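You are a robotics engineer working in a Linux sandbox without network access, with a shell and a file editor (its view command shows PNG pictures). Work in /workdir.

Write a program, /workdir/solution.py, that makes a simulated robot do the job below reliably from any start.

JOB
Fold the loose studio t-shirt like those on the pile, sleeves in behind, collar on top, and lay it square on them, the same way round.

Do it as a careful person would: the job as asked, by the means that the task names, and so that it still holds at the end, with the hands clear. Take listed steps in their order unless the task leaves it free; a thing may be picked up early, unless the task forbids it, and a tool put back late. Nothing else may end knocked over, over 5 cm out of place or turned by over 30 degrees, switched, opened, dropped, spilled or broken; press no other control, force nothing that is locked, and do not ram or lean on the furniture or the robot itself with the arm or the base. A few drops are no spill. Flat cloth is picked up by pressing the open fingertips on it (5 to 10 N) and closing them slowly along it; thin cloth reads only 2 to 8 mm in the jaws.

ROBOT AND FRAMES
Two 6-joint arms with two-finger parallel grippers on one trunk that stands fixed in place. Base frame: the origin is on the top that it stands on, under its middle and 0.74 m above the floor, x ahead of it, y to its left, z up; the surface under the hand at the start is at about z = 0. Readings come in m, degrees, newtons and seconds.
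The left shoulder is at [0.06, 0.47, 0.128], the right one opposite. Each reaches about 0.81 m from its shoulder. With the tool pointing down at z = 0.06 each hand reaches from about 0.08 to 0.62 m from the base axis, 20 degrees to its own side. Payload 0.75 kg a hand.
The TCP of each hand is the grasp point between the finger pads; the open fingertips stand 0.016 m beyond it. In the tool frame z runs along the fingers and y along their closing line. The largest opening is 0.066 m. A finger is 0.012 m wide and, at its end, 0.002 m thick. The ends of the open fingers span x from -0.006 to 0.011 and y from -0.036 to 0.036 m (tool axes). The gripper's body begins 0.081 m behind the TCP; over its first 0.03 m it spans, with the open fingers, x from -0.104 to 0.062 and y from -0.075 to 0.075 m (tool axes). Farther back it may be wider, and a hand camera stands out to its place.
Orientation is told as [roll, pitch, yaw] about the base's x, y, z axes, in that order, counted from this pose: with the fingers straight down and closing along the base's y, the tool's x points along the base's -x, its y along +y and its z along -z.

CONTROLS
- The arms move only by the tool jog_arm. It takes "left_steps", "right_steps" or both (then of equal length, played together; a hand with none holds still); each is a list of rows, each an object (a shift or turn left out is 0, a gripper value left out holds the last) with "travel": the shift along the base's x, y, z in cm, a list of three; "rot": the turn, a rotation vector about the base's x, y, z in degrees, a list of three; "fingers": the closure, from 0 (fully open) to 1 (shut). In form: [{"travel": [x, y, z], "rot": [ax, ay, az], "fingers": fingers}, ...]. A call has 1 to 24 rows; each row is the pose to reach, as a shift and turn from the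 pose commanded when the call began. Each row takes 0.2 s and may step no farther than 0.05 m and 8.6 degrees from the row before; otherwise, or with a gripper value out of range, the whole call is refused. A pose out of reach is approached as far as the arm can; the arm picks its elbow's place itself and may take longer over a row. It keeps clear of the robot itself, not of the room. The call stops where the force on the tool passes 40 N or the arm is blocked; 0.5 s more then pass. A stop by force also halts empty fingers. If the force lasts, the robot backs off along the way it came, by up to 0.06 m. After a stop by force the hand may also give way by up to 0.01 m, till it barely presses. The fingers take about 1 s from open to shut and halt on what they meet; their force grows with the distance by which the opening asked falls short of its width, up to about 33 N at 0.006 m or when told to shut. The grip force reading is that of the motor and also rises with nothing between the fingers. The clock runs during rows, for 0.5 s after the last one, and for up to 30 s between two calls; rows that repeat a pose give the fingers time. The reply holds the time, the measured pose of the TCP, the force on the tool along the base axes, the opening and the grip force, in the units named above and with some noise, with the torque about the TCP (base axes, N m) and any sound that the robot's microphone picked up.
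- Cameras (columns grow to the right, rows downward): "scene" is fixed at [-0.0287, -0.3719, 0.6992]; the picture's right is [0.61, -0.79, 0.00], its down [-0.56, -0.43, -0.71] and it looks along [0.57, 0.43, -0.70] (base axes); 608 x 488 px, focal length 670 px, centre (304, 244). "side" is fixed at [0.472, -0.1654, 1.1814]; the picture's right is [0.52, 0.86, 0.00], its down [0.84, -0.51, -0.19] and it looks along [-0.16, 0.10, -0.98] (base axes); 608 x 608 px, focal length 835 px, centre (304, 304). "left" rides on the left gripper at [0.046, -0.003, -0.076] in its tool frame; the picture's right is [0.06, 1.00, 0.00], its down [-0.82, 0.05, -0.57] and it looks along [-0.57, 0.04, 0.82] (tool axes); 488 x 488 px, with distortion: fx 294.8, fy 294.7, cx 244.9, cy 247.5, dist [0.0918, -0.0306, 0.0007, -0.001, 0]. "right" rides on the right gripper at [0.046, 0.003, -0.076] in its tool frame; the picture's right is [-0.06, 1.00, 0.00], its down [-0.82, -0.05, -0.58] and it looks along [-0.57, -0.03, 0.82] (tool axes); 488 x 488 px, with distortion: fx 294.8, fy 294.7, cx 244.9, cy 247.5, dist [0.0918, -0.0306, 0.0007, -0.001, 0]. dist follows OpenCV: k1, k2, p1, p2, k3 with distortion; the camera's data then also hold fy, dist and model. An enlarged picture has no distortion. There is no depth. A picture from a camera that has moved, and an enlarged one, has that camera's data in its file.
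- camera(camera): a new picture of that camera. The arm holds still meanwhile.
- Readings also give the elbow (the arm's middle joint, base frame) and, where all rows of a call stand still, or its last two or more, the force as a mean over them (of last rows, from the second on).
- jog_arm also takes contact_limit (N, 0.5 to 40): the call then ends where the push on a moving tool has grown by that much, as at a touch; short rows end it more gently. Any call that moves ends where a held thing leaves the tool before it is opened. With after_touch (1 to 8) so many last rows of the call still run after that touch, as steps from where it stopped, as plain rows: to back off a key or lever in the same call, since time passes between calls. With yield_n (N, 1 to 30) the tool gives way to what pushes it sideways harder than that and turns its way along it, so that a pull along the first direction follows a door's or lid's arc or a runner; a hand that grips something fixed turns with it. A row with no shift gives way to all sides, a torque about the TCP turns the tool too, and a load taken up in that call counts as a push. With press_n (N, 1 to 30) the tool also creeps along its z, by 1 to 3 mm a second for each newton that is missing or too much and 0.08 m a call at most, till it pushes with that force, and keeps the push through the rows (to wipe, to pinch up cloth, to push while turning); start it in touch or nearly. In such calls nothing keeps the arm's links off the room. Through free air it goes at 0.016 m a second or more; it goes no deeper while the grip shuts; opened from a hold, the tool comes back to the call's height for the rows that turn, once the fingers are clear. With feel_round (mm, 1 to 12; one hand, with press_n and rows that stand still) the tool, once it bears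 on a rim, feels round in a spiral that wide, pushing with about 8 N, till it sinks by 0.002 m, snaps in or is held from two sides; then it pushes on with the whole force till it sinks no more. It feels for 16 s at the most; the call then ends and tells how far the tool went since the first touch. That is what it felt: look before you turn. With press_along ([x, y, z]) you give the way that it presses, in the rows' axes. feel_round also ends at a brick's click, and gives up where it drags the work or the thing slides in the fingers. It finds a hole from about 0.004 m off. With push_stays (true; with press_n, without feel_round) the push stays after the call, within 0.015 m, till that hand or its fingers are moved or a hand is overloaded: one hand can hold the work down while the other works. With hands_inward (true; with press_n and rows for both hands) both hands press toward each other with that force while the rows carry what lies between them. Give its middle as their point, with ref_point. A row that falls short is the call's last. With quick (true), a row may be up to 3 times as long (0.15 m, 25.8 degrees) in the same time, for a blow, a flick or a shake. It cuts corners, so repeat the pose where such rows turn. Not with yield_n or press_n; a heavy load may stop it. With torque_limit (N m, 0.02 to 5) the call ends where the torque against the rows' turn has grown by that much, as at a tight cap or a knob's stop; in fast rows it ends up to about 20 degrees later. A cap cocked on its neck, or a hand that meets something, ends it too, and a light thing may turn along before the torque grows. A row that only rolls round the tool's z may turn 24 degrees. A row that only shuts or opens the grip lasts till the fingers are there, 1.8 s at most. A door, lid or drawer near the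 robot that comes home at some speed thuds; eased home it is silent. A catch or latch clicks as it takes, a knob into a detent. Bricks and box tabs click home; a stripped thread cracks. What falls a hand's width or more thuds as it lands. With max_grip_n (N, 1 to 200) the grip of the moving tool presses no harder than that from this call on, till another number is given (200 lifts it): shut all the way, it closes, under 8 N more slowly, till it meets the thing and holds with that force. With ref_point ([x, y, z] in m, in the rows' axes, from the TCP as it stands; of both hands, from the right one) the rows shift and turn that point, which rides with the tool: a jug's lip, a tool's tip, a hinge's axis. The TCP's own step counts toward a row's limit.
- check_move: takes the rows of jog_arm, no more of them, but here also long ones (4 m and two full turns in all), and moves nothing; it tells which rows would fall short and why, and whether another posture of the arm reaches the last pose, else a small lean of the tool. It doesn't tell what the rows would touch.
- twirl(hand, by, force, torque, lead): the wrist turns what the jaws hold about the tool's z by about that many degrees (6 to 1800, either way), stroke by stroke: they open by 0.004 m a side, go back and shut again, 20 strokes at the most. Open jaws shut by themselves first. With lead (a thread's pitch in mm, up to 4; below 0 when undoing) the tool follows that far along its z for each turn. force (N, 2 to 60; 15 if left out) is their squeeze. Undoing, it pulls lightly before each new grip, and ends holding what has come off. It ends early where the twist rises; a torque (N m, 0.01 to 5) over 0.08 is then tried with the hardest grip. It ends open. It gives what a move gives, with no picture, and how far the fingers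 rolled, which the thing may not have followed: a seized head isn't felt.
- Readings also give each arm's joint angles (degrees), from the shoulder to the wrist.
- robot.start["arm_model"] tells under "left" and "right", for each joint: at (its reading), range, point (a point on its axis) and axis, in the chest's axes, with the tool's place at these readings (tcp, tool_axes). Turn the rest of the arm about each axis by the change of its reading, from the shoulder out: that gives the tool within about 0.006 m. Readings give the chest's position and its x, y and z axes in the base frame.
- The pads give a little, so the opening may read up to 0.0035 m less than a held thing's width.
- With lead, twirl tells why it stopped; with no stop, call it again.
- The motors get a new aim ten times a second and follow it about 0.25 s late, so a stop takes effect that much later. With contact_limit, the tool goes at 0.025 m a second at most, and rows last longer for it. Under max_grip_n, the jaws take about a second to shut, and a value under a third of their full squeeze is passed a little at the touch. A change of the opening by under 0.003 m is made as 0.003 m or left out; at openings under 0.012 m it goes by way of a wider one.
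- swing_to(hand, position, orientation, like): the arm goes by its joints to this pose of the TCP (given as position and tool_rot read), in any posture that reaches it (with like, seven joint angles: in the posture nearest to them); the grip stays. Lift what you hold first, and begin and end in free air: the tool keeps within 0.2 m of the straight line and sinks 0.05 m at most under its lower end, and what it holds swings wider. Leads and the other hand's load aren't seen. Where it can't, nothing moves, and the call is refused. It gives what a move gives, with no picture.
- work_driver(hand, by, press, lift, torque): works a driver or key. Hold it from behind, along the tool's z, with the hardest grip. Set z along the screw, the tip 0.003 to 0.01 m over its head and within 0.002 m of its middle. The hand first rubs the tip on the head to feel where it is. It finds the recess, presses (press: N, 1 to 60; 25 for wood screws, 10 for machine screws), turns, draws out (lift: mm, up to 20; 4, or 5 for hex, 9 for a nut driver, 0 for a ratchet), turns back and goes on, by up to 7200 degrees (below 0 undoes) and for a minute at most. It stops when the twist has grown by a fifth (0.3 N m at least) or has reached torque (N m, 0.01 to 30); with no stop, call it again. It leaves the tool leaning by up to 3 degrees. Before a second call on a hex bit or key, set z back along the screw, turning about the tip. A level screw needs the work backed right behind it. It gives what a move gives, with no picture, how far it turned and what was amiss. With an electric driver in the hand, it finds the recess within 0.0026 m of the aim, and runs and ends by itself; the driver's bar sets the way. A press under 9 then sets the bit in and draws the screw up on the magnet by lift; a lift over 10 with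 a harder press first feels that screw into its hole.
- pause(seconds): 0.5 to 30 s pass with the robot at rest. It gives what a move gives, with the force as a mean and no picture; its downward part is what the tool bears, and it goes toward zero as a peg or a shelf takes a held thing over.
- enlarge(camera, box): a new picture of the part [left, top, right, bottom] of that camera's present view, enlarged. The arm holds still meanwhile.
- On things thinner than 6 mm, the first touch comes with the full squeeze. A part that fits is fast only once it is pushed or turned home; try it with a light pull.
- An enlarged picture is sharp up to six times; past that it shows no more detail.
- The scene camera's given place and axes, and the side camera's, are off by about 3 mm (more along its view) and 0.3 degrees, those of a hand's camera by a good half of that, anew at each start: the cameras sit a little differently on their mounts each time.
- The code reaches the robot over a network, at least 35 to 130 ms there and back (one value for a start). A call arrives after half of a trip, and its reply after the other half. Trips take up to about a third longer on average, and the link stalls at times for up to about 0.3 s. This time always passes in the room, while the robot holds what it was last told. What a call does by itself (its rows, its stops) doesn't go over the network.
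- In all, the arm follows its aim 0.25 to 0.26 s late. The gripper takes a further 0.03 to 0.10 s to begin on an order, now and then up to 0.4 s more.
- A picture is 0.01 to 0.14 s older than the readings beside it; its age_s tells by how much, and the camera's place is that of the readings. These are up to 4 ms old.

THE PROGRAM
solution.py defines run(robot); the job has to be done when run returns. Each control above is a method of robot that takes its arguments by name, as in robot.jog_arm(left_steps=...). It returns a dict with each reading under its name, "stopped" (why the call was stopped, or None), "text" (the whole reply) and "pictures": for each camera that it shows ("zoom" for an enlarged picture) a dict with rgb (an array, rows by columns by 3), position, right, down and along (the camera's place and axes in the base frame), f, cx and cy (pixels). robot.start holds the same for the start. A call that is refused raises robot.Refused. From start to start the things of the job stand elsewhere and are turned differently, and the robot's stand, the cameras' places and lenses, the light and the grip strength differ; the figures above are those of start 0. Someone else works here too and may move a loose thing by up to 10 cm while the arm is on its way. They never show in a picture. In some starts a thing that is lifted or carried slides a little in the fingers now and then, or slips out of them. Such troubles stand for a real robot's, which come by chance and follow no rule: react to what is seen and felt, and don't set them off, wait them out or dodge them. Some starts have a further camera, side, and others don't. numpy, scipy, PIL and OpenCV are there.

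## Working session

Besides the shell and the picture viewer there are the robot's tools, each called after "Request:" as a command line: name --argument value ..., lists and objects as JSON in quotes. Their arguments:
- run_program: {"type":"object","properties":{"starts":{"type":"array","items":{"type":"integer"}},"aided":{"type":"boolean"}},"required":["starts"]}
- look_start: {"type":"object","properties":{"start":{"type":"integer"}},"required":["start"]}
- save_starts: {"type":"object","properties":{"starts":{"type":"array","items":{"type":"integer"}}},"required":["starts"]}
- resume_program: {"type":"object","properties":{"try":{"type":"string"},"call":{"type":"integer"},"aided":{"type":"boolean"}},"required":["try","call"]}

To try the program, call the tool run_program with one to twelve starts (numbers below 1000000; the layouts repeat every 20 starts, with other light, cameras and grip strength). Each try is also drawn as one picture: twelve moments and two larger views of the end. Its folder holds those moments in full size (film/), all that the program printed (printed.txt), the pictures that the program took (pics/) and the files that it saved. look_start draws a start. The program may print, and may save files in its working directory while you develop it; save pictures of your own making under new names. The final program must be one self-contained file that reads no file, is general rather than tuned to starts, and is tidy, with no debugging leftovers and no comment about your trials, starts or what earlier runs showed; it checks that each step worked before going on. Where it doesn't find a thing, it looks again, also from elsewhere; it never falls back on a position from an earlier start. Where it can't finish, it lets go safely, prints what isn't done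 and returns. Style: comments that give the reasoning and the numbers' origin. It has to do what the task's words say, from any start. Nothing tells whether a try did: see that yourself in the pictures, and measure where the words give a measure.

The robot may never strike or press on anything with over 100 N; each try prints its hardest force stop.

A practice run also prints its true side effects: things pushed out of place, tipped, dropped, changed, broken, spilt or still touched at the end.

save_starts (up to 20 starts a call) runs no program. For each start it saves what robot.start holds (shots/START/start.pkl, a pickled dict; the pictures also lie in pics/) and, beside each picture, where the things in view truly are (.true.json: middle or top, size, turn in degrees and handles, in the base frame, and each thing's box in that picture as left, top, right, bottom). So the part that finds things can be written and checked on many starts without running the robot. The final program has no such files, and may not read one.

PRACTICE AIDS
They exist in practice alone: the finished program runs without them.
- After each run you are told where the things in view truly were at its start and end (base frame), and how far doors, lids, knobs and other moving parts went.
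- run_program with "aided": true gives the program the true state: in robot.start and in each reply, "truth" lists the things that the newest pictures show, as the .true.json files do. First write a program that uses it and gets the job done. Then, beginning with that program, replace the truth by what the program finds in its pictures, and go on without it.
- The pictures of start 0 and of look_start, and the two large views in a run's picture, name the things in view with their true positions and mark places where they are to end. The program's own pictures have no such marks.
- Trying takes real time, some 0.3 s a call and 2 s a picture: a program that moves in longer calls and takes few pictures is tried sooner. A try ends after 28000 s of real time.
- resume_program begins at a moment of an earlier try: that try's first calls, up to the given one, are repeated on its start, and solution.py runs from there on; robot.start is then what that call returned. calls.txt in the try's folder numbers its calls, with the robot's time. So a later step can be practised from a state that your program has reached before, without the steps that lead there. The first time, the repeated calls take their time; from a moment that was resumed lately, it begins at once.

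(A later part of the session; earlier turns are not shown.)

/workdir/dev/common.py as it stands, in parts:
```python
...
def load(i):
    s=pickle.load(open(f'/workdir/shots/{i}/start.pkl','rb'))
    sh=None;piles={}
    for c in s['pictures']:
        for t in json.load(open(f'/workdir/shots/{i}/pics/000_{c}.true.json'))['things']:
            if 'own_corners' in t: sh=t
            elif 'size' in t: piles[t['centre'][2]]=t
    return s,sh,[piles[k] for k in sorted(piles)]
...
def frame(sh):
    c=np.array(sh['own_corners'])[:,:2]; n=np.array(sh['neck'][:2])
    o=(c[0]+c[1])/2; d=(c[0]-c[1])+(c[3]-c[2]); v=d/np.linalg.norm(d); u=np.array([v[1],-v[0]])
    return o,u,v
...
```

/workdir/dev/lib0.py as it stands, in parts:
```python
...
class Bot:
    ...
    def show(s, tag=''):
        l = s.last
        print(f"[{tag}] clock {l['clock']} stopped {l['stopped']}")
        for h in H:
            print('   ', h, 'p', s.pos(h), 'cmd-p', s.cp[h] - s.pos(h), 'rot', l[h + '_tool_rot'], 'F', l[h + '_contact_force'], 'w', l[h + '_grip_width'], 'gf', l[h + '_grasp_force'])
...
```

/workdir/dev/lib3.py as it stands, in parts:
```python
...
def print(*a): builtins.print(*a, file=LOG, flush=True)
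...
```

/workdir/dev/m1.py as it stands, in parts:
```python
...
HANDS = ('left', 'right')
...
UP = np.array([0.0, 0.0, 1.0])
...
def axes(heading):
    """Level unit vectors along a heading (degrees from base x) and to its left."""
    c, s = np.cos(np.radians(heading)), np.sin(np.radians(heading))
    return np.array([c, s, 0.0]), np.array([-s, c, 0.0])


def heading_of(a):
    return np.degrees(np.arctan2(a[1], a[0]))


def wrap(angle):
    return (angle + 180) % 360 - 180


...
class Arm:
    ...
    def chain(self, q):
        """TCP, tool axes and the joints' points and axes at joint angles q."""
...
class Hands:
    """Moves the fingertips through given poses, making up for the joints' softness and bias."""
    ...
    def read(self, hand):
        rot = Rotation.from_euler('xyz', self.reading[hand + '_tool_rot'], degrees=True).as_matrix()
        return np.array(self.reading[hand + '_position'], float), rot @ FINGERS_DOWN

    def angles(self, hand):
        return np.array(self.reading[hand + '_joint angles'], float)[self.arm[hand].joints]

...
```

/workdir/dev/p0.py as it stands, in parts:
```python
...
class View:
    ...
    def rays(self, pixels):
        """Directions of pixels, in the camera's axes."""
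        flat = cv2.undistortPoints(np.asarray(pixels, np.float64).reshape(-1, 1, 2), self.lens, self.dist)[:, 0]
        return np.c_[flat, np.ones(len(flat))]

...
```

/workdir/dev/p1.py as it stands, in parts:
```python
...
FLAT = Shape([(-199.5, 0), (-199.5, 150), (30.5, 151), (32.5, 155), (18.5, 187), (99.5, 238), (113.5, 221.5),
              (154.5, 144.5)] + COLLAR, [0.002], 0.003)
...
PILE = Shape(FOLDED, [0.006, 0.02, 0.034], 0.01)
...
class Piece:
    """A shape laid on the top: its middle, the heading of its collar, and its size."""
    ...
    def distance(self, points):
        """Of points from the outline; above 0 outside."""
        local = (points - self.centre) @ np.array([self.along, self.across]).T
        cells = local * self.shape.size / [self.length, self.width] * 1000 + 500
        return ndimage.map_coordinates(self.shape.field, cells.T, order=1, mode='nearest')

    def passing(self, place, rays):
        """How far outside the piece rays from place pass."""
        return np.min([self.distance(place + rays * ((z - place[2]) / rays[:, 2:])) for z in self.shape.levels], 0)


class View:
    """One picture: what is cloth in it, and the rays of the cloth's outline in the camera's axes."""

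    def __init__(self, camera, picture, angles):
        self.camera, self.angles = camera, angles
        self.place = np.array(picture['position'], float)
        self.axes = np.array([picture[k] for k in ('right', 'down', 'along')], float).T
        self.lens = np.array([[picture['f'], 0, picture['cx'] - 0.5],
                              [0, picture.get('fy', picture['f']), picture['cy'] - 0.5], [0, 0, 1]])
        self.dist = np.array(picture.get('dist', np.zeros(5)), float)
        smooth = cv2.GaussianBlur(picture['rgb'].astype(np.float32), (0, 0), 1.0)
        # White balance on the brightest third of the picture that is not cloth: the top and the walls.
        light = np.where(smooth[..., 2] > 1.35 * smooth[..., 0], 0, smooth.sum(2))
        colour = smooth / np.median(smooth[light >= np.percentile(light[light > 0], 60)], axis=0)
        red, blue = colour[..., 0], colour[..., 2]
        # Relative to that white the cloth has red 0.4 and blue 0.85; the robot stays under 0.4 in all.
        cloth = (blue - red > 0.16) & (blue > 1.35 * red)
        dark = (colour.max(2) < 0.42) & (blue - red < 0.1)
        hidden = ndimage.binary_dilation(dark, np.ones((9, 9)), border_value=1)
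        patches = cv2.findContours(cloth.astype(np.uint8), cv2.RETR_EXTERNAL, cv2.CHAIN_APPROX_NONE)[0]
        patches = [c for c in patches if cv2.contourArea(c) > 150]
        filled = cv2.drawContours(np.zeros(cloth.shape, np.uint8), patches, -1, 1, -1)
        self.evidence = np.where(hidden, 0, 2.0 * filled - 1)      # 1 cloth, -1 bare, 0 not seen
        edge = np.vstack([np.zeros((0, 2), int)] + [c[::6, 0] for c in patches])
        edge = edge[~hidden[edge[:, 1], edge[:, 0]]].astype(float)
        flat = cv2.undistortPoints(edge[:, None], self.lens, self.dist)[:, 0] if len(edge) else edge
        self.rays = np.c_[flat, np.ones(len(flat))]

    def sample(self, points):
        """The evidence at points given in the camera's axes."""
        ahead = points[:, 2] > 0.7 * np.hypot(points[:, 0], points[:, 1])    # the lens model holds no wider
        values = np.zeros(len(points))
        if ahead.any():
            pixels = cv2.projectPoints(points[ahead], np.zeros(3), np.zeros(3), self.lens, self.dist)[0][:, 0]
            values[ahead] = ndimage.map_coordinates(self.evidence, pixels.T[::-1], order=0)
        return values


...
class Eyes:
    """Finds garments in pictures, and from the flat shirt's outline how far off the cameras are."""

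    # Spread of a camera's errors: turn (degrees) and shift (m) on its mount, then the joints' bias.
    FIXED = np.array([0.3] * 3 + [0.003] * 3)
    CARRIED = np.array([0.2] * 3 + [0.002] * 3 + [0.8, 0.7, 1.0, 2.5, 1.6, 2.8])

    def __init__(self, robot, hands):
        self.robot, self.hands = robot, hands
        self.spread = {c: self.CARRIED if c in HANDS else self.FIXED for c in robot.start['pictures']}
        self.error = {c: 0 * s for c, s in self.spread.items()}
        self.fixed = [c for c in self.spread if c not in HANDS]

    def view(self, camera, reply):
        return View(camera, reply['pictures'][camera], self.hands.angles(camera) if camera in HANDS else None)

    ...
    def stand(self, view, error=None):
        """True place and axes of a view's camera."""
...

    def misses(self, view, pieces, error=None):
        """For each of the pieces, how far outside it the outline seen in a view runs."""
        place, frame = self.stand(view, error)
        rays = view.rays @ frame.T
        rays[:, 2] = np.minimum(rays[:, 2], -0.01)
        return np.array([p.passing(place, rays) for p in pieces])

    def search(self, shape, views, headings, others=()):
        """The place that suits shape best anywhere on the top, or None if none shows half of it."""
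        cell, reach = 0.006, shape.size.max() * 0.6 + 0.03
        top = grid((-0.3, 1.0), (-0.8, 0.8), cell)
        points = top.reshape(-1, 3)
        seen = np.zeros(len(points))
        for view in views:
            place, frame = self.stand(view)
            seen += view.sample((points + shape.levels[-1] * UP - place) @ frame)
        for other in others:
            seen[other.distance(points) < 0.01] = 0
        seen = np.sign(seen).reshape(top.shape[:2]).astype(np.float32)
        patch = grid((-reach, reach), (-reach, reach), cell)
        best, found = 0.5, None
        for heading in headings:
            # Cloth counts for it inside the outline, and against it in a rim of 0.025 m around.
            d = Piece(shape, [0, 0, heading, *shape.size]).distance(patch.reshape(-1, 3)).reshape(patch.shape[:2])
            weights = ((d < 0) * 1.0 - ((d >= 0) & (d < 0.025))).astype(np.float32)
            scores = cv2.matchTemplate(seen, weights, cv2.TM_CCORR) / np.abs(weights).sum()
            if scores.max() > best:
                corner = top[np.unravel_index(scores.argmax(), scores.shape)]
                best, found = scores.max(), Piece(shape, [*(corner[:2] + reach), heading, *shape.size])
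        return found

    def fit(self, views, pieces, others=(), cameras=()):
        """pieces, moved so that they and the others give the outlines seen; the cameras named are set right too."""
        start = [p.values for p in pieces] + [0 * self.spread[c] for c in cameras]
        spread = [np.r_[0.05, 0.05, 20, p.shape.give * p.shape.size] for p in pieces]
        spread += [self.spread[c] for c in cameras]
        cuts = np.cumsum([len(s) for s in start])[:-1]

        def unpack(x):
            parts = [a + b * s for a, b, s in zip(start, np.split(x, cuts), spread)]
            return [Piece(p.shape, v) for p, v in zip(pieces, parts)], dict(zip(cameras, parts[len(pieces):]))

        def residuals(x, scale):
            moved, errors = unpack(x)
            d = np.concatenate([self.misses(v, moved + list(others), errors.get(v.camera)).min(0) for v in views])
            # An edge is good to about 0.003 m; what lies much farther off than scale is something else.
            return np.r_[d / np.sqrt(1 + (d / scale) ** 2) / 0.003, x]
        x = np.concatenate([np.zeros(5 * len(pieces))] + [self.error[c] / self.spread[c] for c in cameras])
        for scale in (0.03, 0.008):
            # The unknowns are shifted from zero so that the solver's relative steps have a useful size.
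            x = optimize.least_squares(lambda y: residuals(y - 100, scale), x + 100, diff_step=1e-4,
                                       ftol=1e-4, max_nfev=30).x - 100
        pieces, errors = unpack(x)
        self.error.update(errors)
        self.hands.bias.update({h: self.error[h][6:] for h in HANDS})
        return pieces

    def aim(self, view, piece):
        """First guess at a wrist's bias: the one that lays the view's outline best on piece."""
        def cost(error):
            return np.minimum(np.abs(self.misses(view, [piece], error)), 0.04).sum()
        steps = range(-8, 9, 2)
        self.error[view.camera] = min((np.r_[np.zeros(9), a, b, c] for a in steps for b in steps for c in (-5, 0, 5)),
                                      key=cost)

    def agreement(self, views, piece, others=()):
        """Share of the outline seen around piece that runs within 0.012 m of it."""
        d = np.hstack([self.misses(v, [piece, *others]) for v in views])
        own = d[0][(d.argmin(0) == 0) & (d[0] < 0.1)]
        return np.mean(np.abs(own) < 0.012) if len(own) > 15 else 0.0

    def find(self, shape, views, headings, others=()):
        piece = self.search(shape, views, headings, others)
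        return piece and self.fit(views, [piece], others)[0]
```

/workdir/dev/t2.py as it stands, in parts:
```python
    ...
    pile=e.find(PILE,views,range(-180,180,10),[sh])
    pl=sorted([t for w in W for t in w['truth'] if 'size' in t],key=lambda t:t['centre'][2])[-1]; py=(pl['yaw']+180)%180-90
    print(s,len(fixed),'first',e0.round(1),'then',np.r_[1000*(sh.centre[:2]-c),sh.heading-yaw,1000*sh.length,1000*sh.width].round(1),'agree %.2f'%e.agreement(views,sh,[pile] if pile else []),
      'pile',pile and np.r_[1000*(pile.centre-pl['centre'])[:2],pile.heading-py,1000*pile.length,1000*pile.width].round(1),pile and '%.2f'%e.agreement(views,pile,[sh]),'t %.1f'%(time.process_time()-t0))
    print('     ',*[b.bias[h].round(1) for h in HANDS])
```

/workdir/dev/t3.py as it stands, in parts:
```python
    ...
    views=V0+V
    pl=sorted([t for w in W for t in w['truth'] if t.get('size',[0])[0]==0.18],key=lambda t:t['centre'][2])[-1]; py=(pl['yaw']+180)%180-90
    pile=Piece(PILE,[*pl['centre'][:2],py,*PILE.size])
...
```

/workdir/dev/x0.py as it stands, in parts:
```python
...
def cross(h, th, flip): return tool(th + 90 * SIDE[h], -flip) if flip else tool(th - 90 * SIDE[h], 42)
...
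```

```bash
cd /workdir/dev; python3 - <<'E'
import re
s=open('p1.py').read()
s=s.replace("CARRIED = np.array([0.2] * 3 + [0.002] * 3 + [0.8, 0.7, 1.0, 2.5, 1.6, 2.8])","CARRIED = np.array([0.2] * 3 + [0.002] * 3 + [1.2, 1.2, 2.0, 3.5, 2.5, 3.5])")
s=s.replace("""        self.fixed = [c for c in self.spread if c not in HANDS]
""","""        self.fixed = [c for c in self.spread if c not in HANDS]
        self.rest = {h: hands.angles(h) for h in HANDS}
""")
s=s.replace("""            # An edge is good to about 0.003 m; what lies much farther off than scale is something else.
            return np.r_[d / np.sqrt(1 + (d / scale) ** 2) / 0.003, x]
""","""            # An edge is good to about 0.003 m; what lies much farther off than scale is something else.
            # The joints' biases largely cancel at the TCP, which is off by some 0.005 m only.
            tips = [self.hands.arm[h].chain(q + errors[h][6:])[0] - self.hands.arm[h].chain(q)[0]
                    for h, q in self.rest.items() if h in errors]
            return np.r_[d / np.sqrt(1 + (d / scale) ** 2) / 0.003, np.ravel(tips) / 0.005, x]
""")
open('p1.py','w').write(s)
s=open('t2.py').read()
s=s.replace("if 'size' in t]","if t.get('size',[0])[0]==0.18]")
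open('t2.py','w').write(s)
E
cat > t4.py <<'E'
exec(open('m1.py').read()); exec(open('p1.py').read())
from common import *
class R: pass
A={'scene':[],'side':[]}; F=[]
for i in range(20):
    st,T,pl=load(i); o,u,v=frame(T); c=o+0.1995*u; yaw=heading_of(u)
    r=R(); r.start=st; b=Hands(r); e=Eyes(r,b); sh=Piece(FLAT,[*c,yaw,*FLAT.size])
    for cam in e.fixed:
        V=e.view(cam,st); d=e.misses(V,[sh])[0]; pl_,fr=e.stand(V); ry=V.rays@fr.T; P=pl_+ry*((0.002-pl_[2])/ry[:,2:])-sh.centre
        A[cam].append(np.c_[P@sh.along,P@sh.across,d][abs(d)<0.015])
    f=e.find(FLAT,[e.view('scene',st)],range(-180,180,10)); F.append(np.r_[1000*(f.centre[:2]-c),f.heading-yaw,f.length*1000,f.width*1000]); 
F=np.array(F); print(F.mean(0),F.std(0))
for cam in A:
    a=np.vstack(A[cam]); u,v,d=a.T
    for n,m in dict(hem=(u<-0.19)&(abs(v)<0.14),left=(u>-0.18)&(u<0.01)&(v>0.13)&(v<0.165),right=(u>-0.18)&(u<0.01)&(v<-0.13)&(v>-0.165),shL=(u>0.12)&(v>0.07),shR=(u>0.12)&(v<-0.07),collar=(u>0.17)&(abs(v)<0.06),slL=(v>0.18)&(u<0.1),slR=(v<-0.18)&(u<0.1)).items():
        print(cam,n,m.sum(),'%.1f'%(1000*d[m].mean()))
E
OMP_NUM_THREADS=1 python3 t4.py; OMP_NUM_THREADS=1 python3 t2.py
```

```text
100 2 first [ 2.6 -3.1 -0.1] then [  0.8   1.5   0.1 397.1 473.8] agree 0.99 pile [  0.2  -2.7  -1.5 182.3 166. ] 0.88 t 3.5
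      [-1.1 -0.9  1.4  2.6 -1.6  1.2] [ 0.7  0.  -0.2 -1.4 -0.9  1.4]
103 2 first [0.2 0.7 0.2] then [ -0.1   3.1   0.4 398.3 475.4] agree 0.98 pile [ -2.8   0.2  -0.9 186.4 170.4] 0.98 t 3.2
      [-0.2 -0.8  1.3 -0.4 -0.7 -1. ] [-0.6  0.1 -1.1  2.1  1.6 -1.2]
105 2 first [-4.1  1.1 -0.1] then [ -0.5   2.    0.3 395.3 472.5] agree 0.99 pile [  0.5  -4.8  -1.6 182.1 168.2] 0.98 t 3.1
      [-0.1 -0.4  1.1 -0.3 -1.  -4.7] [-0.1  1.3 -1.5 -1.2  1.2  6.3]
107 2 first [ 0.9 -1.   0.6] then [ 10.7  -9.8  -0.6 398.7 475. ] agree 0.99 pile [ 13.4 -12.9  -1.2 180.2 167.7] 0.93 t 3.8
      [-1.1  0.2 -1.2  4.3 -2.9  0.5] [ 0.1  0.4 -0.8 -4.  -0.1 -4.7]
109 2 first [-5.1 -1.5  0.1] then [  0.3   2.1   0.1 395.2 472.8] agree 0.98 pile [ -2.2  -4.3  -1.  178.8 168.4] 0.91 t 3.4
      [ 0.5 -0.7  1.4 -1.3 -1.6 -1.6] [-0.2  0.5 -0.6 -0.2  1.4 -2. ]
110 2 first [1.9 0.4 0.1] then [ -4.2   1.    0.3 398.  474.9] agree 0.99 pile [ -1.7  -4.7   1.4 183.2 169.3] 0.99 t 3.0
      [ 0.5  0.7 -0.8 -4.   2.9 -3.5] [-1.3 -0.   0.1  2.2  2.1 -0.7]
112 2 first [3.3 0.3 0.1] then [ -1.    1.6   0.3 397.8 474.2] agree 1.00 pile [ -0.7  -0.5  -0.9 179.3 170.7] 0.95 t 2.8
      [-0.3  0.   0.3 -1.9  1.8  2.5] [ 0.   0.2 -0.3 -1.4  1.4 -2.3]
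114 2 first [-2.9  1.6 -0.3] then [ -0.9   4.2   0.2 396.2 473.3] agree 1.00 pile [ -2.6  -0.8  -0.2 179.8 167.9] 0.92 t 2.4
      [ 0.3 -0.3  0.3 -2.2  0.8 -2.2] [-1.3 -0.1  0.2  3.2 -0.5  1.4]
118 2 first [ 3.8 -0.4  0.3] then [  2.    4.8   0.3 399.1 476.4] agree 0.99 pile [  0.    1.1  -0.1 182.2 169.9] 0.99 t 2.1
      [ 1.2 -0.1 -0.1 -4.4 -0.   2.1] [-0.7 -0.4  0.2  2.4 -0.6  0.5]
126 2 first [-1.7 -0.8  0.8] then [ -0.2   1.3   0.  399.  475.8] agree 0.99 pile [  0.4  -9.8 -87.8 182.1 177.5] 0.84 t 3.3
      [-0.1 -0.6  0.3 -0.2 -1.1 -1.9] [ 1.6  1.2 -1.4 -5.8  1.  -1.1]Traceback (most recent call last):
  File "/workdir/dev/t4.py", line 11, in <module>
    f=e.find(FLAT,[e.view('scene',st)],range(-180,180,10)); F.append(np.r_[1000*(f.centre[:2]-c),f.heading-yaw,f.length*1000,f.width*1000]);
                                                                                 ^^^^^^^^
AttributeError: 'NoneType' object has no attribute 'centre'
```

```bash
cd /workdir/dev; cat > t5.py <<'E'
import pickle,sys,time
exec(open('m1.py').read()); exec(open('p1.py').read())
from common import frame
np.set_printoptions(precision=4, suppress=True, linewidth=200)
def shirt_truth(tr): return [t for t in tr if 'own_corners' in t][0]
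class R: pass
for s in (107,100,110,109):
    st,W=pickle.load(open(f'/workdir/runs/015_start{s}/views.pkl','rb'))
    o,u,v=frame(shirt_truth(st['truth'])); c=o+0.1995*u; yaw=heading_of(u)
    r=R(); r.start=st; b=Hands(r); e=Eyes(r,b)
    V0=[e.view(c_,st) for c_ in st['pictures']]; V=[View(w['cam'],w['pic'],w['q']) for w in W]
    sh=Piece(FLAT,[*c,yaw,*(FLAT.size-0.002)])
    e.aim(V[4],sh); e.aim(V[8],sh)
    pl=sorted([t for w in W for t in w['truth'] if t.get('size',[0])[0]==0.18],key=lambda t:t['centre'][2])[-1]; py=(pl['yaw']+180)%180-90
    pile=Piece(PILE,[*pl['centre'][:2],py,*PILE.size])
    e.fit(V0+V,[],[sh,pile],cameras=list(e.spread))
    for h in ('left',):
        vs=[v for v in V0+V if v.camera==h]; n=len(vs); sp=e.spread[h]; arm=b.arm[h]
        def errs(x): return [x[:12]*sp+np.r_[np.zeros(7),x[12+3*k]*0.3,x[13+3*k]*0.3,0,x[14+3*k]*1.5,0] for k in range(n)]
        def ds(x): return [e.misses(v,[sh,pile],er).min(0) for v,er in zip(vs,errs(x))]
        def res(y):
            x=y-100; d=np.concatenate(ds(x)); return np.r_[d/np.sqrt(1+(d/0.008)**2)/0.002,x]
        x=optimize.least_squares(res,np.r_[e.error[h]/sp,np.zeros(3*n)]+100,diff_step=1e-4).x-100
        print(s,h,(x[:12]*sp*[1,1,1,1000,1000,1000,1,1,1,1,1,1]).round(1))
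        for v,er,d in zip(vs,errs(x),ds(x)):
            p,rot,pts,dirs=arm.chain(v.angles)
            d0=e.misses(v,[sh,pile]).min(0)
            print('   q',v.angles.round(),'lever5 %.3f'%(np.cross(p-pts[4],UP)@dirs[4]),er[6:].round(1),'n',len(d),'rms %.1f'%(1000*np.sqrt(np.mean(np.minimum(d*d,1e-4)))),'shared %.1f'%(1000*np.sqrt(np.mean(np.minimum(d0*d0,1e-4)))))
E
OMP_NUM_THREADS=1 python3 t5.py
```

```text
107 left [-0.6  0.3  0.3  0.2 -2.7  0.6 -0.7 -2.   2.   4.7 -3.1  1.6]
   q [ 57.  51.  16.   0. 116.  57.] lever5 0.010 [-0.7 -1.7  2.3  4.7 -2.6  1.6] n 100 rms 4.3 shared 5.3
   q [ 63.   9.  54.   0. 102.   0.] lever5 -0.055 [-0.7 -2.3  2.   4.7 -3.3  1.6] n 117 rms 1.3 shared 1.6
   q [62. 17. 55. -0. 97. -0.] lever5 -0.039 [-0.7 -2.1  2.1  4.7 -3.7  1.6] n 116 rms 1.3 shared 1.4
   q [ 56.  -8.  70.  -0. 112.   1.] lever5 -0.020 [-0.7 -2.4  1.6  4.7 -2.8  1.6] n 140 rms 4.3 shared 4.4
   q [ 56.   2.  67. -14. 112. -84.] lever5 0.005 [-0.7 -1.8  1.8  4.7 -3.   1.6] n 100 rms 2.9 shared 4.0
   q [62. 33. 59.  0. 58. -1.] lever5 -0.100 [-0.7 -1.8  1.9  4.7 -3.4  1.6] n 87 rms 2.1 shared 2.3
   q [ 64.   9.  55.  -0. 101.   0.] lever5 -0.050 [-0.7 -2.3  1.9  4.7 -3.3  1.6] n 115 rms 1.4 shared 2.3
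100 left [-0.1 -0.5 -0.3  3.3  1.1 -2.8 -0.6 -0.3  0.8  2.2 -0.9  1.7]
   q [ 56.  39.  35.   0. 106.  56.] lever5 0.003 [-0.6  0.1  1.   2.2 -2.   1.7] n 101 rms 2.9 shared 3.8
   q [62.  8. 59.  2. 98. -1.] lever5 -0.052 [-0.6 -0.7  0.9  2.2 -0.9  1.7] n 118 rms 1.3 shared 3.0
   q [62. 18. 54.  1. 99. -0.] lever5 -0.034 [-0.6 -0.6  0.8  2.2 -1.1  1.7] n 132 rms 3.2 shared 3.2
   q [ 55.  -6.  68.   1. 114.  -0.] lever5 -0.016 [-0.6 -0.2  0.5  2.2 -1.4  1.7] n 129 rms 2.3 shared 2.9
   q [ 56.   3.  66. -15. 114. -85.] lever5 0.009 [-0.6 -0.6  0.3  2.2 -0.6  1.7] n 114 rms 2.5 shared 2.7
   q [59. 39. 44.  2. 73. -1.] lever5 -0.081 [-0.6 -0.4  0.7  2.2 -1.3  1.7] n 77 rms 1.5 shared 1.7
   q [ 63.   9.  55.   1. 102.  -0.] lever5 -0.047 [-0.6 -0.6  0.7  2.2 -1.1  1.7] n 117 rms 1.2 shared 1.6
110 left [ 0.5 -0.5 -0.3  6.5  2.4 -1.9  0.9  1.4 -1.5 -4.5  3.4 -3.6]
   q [54. 26. 58.  0. 97. 54.] lever5 0.003 [ 0.9  1.3 -1.9 -4.5  2.9 -3.6] n 92 rms 3.4 shared 3.3
   q [63.  7. 59.  1. 98. -1.] lever5 -0.052 [ 0.9  1.3 -1.4 -4.5  2.8 -3.6] n 110 rms 1.4 shared 1.6
   q [62. 19. 52.  1. 99. -1.] lever5 -0.035 [ 0.9  1.4 -1.5 -4.5  2.7 -3.6] n 124 rms 1.5 shared 1.7
   q [ 55.  -6.  68.   1. 114.  -0.] lever5 -0.016 [ 0.9  1.6 -1.6 -4.5  2.8 -3.6] n 134 rms 2.8 shared 3.0
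   q [ 57.   3.  67. -15. 113. -85.] lever5 0.009 [ 0.9  0.8 -1.5 -4.5  3.5 -3.6] n 103 rms 2.5 shared 2.8
   q [59. 32. 56.  2. 68. -1.] lever5 -0.081 [ 0.9  1.8 -1.7 -4.5  2.2 -3.6] n 64 rms 2.5 shared 2.8
   q [ 63.  10.  55.   1. 102.  -0.] lever5 -0.046 [ 0.9  1.3 -1.5 -4.5  2.8 -3.6] n 109 rms 1.3 shared 1.5
109 left [ 0.1  0.   0.1 -0.4  0.6 -1.8  0.6  1.  -1.5 -1.3  0.7 -1.4]
   q [ 55.  36.  41.   0. 104.  55.] lever5 0.002 [ 0.6  0.7 -1.6 -1.3  0.3 -1.4] n 87 rms 3.5 shared 3.5
   q [63.  8. 59.  2. 99. -0.] lever5 -0.051 [ 0.6  0.9 -1.5 -1.3 -0.  -1.4] n 128 rms 1.2 shared 1.2
   q [62. 18. 53.  1. 99. -0.] lever5 -0.034 [ 0.6  1.  -1.5 -1.3 -0.1 -1.4] n 139 rms 2.9 shared 2.9
   q [ 55.  -6.  68.   1. 114.  -1.] lever5 -0.016 [ 0.6  0.8 -1.9 -1.3  0.5 -1.4] n 145 rms 3.0 shared 3.2
   q [ 57.   3.  67. -15. 113. -84.] lever5 0.009 [ 0.6  1.  -1.7 -1.3  0.7 -1.4] n 120 rms 2.7 shared 2.9
   q [59. 33. 54.  2. 68. -1.] lever5 -0.082 [ 0.6  1.2 -1.6 -1.3 -0.4 -1.4] n 62 rms 1.9 shared 2.1
   q [ 63.  10.  54.   1. 102.  -0.] lever5 -0.046 [ 0.6  0.9 -1.5 -1.3 -0.1 -1.4] n 125 rms 1.3 shared 1.5
```

```bash
cd /workdir/dev; python3 - <<'E'
s=open('p1.py').read()
a=s.index("        edge = np.vstack([np.zeros((0, 2), int)]"); b=s.index("    def sample(self, points):")
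s=s[:a]+'''        edge = np.vstack([np.zeros((0, 2), int)] + [c[::6, 0] for c in patches])
        self.edge = self.rays(edge[~hidden[edge[:, 1], edge[:, 0]]])
        self.dots = self.rays(np.argwhere((filled > 0) & ~hidden & (red > blue) & (red > 0.5))[:, ::-1])

    def rays(self, pixels):
        flat = cv2.undistortPoints(pixels[:, None].astype(float), self.lens, self.dist)[:, 0] if len(pixels) else pixels
        return np.c_[flat, np.ones(len(flat))]

'''+s[b:]
s=s.replace('"""One picture: what is cloth in it, and the rays of the cloth\'s outline in the camera\'s axes."""','"""One picture: what is cloth in it, and rays (camera axes) to the cloth\'s edge and to its printed dots."""')
a=s.index("    def passing(self, place, rays):"); b=s.index("class View:")
s=s[:a]+'''    def passing(self, place, rays):
        """How far outside the piece rays from place pass."""
        return np.min([self.distance(meet(place, rays, z)) for z in self.shape.levels], 0)


def meet(place, rays, z):
    """Where rays from place meet the level z."""
    return place + rays * ((z - place[2]) / np.minimum(rays[:, 2:], -0.01))


'''+s[b:]
a=s.index("    def misses(self"); b=s.index("    def search(self")
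s=s[:a]+'''    def misses(self, view, pieces, error=None):
        """For each of the pieces, how far outside it the edge seen in a view runs."""
        place, frame = self.stand(view, error)
        return np.array([p.passing(place, view.edge @ frame.T) for p in pieces])

'''+s[b:]
s=s.replace("or None if none shows half of it","or None if none shows a quarter of it").replace("best, found = 0.5, None","best, found = 0.25, None")
a=s.index("    def fit(self"); b=s.index("    def aim(self")
s=s[:a]+'''    def fit(self, views, pieces, others=(), cameras=()):
        """pieces, moved so that they and the others give the edges seen; the cameras named are set right too."""
        spread = [np.r_[0.05, 0.05, 20, p.shape.give * p.shape.size] for p in pieces]
        spread += [self.spread[c] for c in cameras]
        spread += [np.full(2, self.PLAY if v.camera in HANDS else 0) for v in views]
        cuts = np.cumsum([len(s) for s in spread])

        def unpack(x):
            parts = iter(np.split(x * np.concatenate(spread), cuts))
            moved = [Piece(p.shape, p.values + next(parts)) for p in pieces]
            errors = {**self.error, **{c: next(parts) for c in cameras}}
            return moved, errors, [np.r_[errors[v.camera][:2] + next(parts), errors[v.camera][2:]] for v in views]

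        def residuals(x, scale):
            moved, errors, per_view = unpack(x)
            d = np.concatenate([self.misses(v, moved + list(others), e).min(0) for v, e in zip(views, per_view)])
            # The joints' biases largely cancel at the TCP, which is off by some 0.005 m only.
            tips = [self.hands.arm[h].chain(q + errors[h][6:])[0] - self.hands.arm[h].chain(q)[0]
                    for h, q in self.rest.items() if h in cameras]
            # An edge is good to about 0.003 m; what lies much farther off than scale is something else.
            return np.r_[d / np.sqrt(1 + (d / scale) ** 2) / 0.003, np.ravel(tips) / 0.005, x]
        x = np.concatenate([np.zeros(5 * len(pieces))] + [self.error[c] / self.spread[c] for c in cameras]
                           + [np.zeros(2 * len(views))])
        for scale in (0.03, 0.008):
            # The unknowns are shifted from zero so that the solver's relative steps have a useful size.
            x = optimize.least_squares(lambda y: residuals(y - 100, scale), x + 100, diff_step=1e-4,
                                       ftol=1e-4, max_nfev=30).x - 100
        pieces, self.error, _ = unpack(x)
        self.hands.bias = {h: self.error[h][6:] for h in HANDS}
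        return pieces

    def printed(self, views, piece):
        """Middle of the printed dots on piece, from its own middle (base axes), or None if none show."""
        points = []
        for view in views:
            place, frame = self.stand(view)
            points.append(meet(place, view.dots @ frame.T, piece.shape.levels[-1]))
        points = np.vstack(points)
        points = points[piece.distance(points) < 0]
        return points.mean(0) - piece.centre if len(points) > 10 else None

'''+s[b:]
s=s.replace("[1.2, 1.2, 2.0, 3.5, 2.5, 3.5])\n","[1.2, 1.2, 2.0, 3.5, 2.5, 3.5])\n    PLAY = 0.4     # degrees by which a hand's camera differs from one posture to the next\n")
open('p1.py','w').write(s)
s=open('t4.py').read().replace("V.rays@","V.edge@"); open('t4.py','w').write(s)
s=open('t2.py').read().replace("    print('     ',*[b.bias[h].round(1) for h in HANDS])","    pr=e.printed(views,pile); print('     ',*[b.bias[h].round(1) for h in HANDS],'print',wrap(heading_of(-pr)-py).round(),np.hypot(*pr[:2]).round(3))"); open('t2.py','w').write(s)
E
OMP_NUM_THREADS=1 python3 t4.py; OMP_NUM_THREADS=1 python3 t2.py
```

```text
[ -1.1866  -0.5154   0.0524 397.611  474.6296] [3.5237 3.2285 0.2587 1.1654 1.538 ]
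scene hem 276 -1.3
scene left 324 -1.1
scene right 216 -1.4
scene shL 250 -2.7
scene shR 189 -1.8
scene collar 185 -2.0
scene slL 141 1.3
scene slR 135 0.7
side hem 711 -0.5
side left 478 -1.0
side right 397 -0.8
side shL 199 -0.8
side shR 268 -0.6
side collar 209 -0.6
side slL 150 1.1
side slR 145 2.1
100 2 first [ 2.6 -3.1 -0.1] then [  0.9  -0.6   0.1 397.  473.8] agree 0.99 pile [ -0.6  -6.3  -0.  182.  168.1] 0.88 t 4.7
      [-1.1 -0.9  1.1  2.8 -1.4  1.3] [ 0.5  0.  -0.2 -1.3 -0.7  1.1] print 25.0 0.061
103 2 first [0.2 0.7 0.2] then [  0.1   4.    0.4 398.5 475.7] agree 0.98 pile [ -2.6   1.2  -1.  186.7 170.6] 0.99 t 4.3
      [-0.4 -0.7  1.1 -0.3 -0.4 -1.2] [-0.6 -0.1 -0.7  2.2  1.3 -1.2] print 25.0 0.064
105 2 first [-4.1  1.1 -0.1] then [ -2.    1.9   0.4 395.3 472.8] agree 0.99 pile [ -1.9  -5.6  -1.3 182.  168. ] 0.99 t 4.0
      [-0.  -0.2  0.5 -0.1 -0.4 -4.5] [-0.1  0.8 -0.8 -1.   0.7  6.2] print 29.0 0.065
107 2 first [ 0.9 -1.   0.6] then [  5.7  -2.7   0.1 398.8 475.4] agree 0.96 pile [  3.9  -5.7  -0.6 179.9 167.5] 0.94 t 5.7
      [-1.2 -1.1  0.4  5.  -2.6  1.2] [ 1.   0.5 -0.8 -3.7 -0.2 -4.5] print 33.0 0.065
109 2 first [-5.1 -1.5  0.1] then [ -0.9   3.3   0.2 395.2 472.7] agree 0.98 pile [ -4.9  -3.7  -0.7 179.6 168.5] 0.90 t 4.3
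      [ 0.6 -0.8  1.5 -1.2 -1.4 -1.4] [ 0.1  0.5 -0.2 -0.1  1.1 -1.8] print 36.0 0.062
110 2 first [1.9 0.4 0.1] then [ -2.6   0.7   0.3 397.9 474.6] agree 0.99 pile [  0.9  -5.9   0.8 182.9 168.7] 0.99 t 4.0
      [ 0.4  0.5 -0.4 -3.9  2.4 -3.6] [-1.5  0.2 -0.1  2.3  2.  -0.7] print 24.0 0.064
112 2 first [3.3 0.3 0.1] then [  0.    2.    0.3 397.9 474.1] agree 1.00 pile [  0.3  -0.3  -1.  179.2 170.7] 0.95 t 4.0
      [-0.5  0.3  0.1 -1.7  1.9  2.3] [ 0.2  0.3 -0.3 -1.6  1.3 -2.2] print 17.0 0.061
114 2 first [-2.9  1.6 -0.3] then [ -1.1   3.6   0.2 396.  473.2] agree 1.00 pile [ -2.4  -1.9  -0.4 179.7 167.9] 0.92 t 4.4
      [ 0.4 -0.6  0.7 -2.1  0.6 -2.2] [-1.3 -0.   0.2  3.1 -0.4  1.4] print 23.0 0.061
118 2 first [ 3.8 -0.4  0.3] then [  2.2   4.8   0.3 399.2 476.7] agree 0.99 pile [  0.2   0.7   0.4 182.2 170.2] 0.99 t 3.7
      [ 1.1 -0.  -0.3 -4.2  0.2  1.9] [-0.7 -0.3 -0.2  2.4 -0.2  0.6] print 21.0 0.063
126 2 first [-1.7 -0.8  0.8] then [  1.7   1.5   0.2 399.1 475.7] agree 0.99 pile [  1.1 -10.1 -86.9 181.2 177.9] 0.86 t 5.7
      [-0.2 -0.3 -0.1 -0.  -0.8 -1.8] [ 1.3  0.9 -0.9 -5.4  0.6 -1.6] print 22.0 0.062
```

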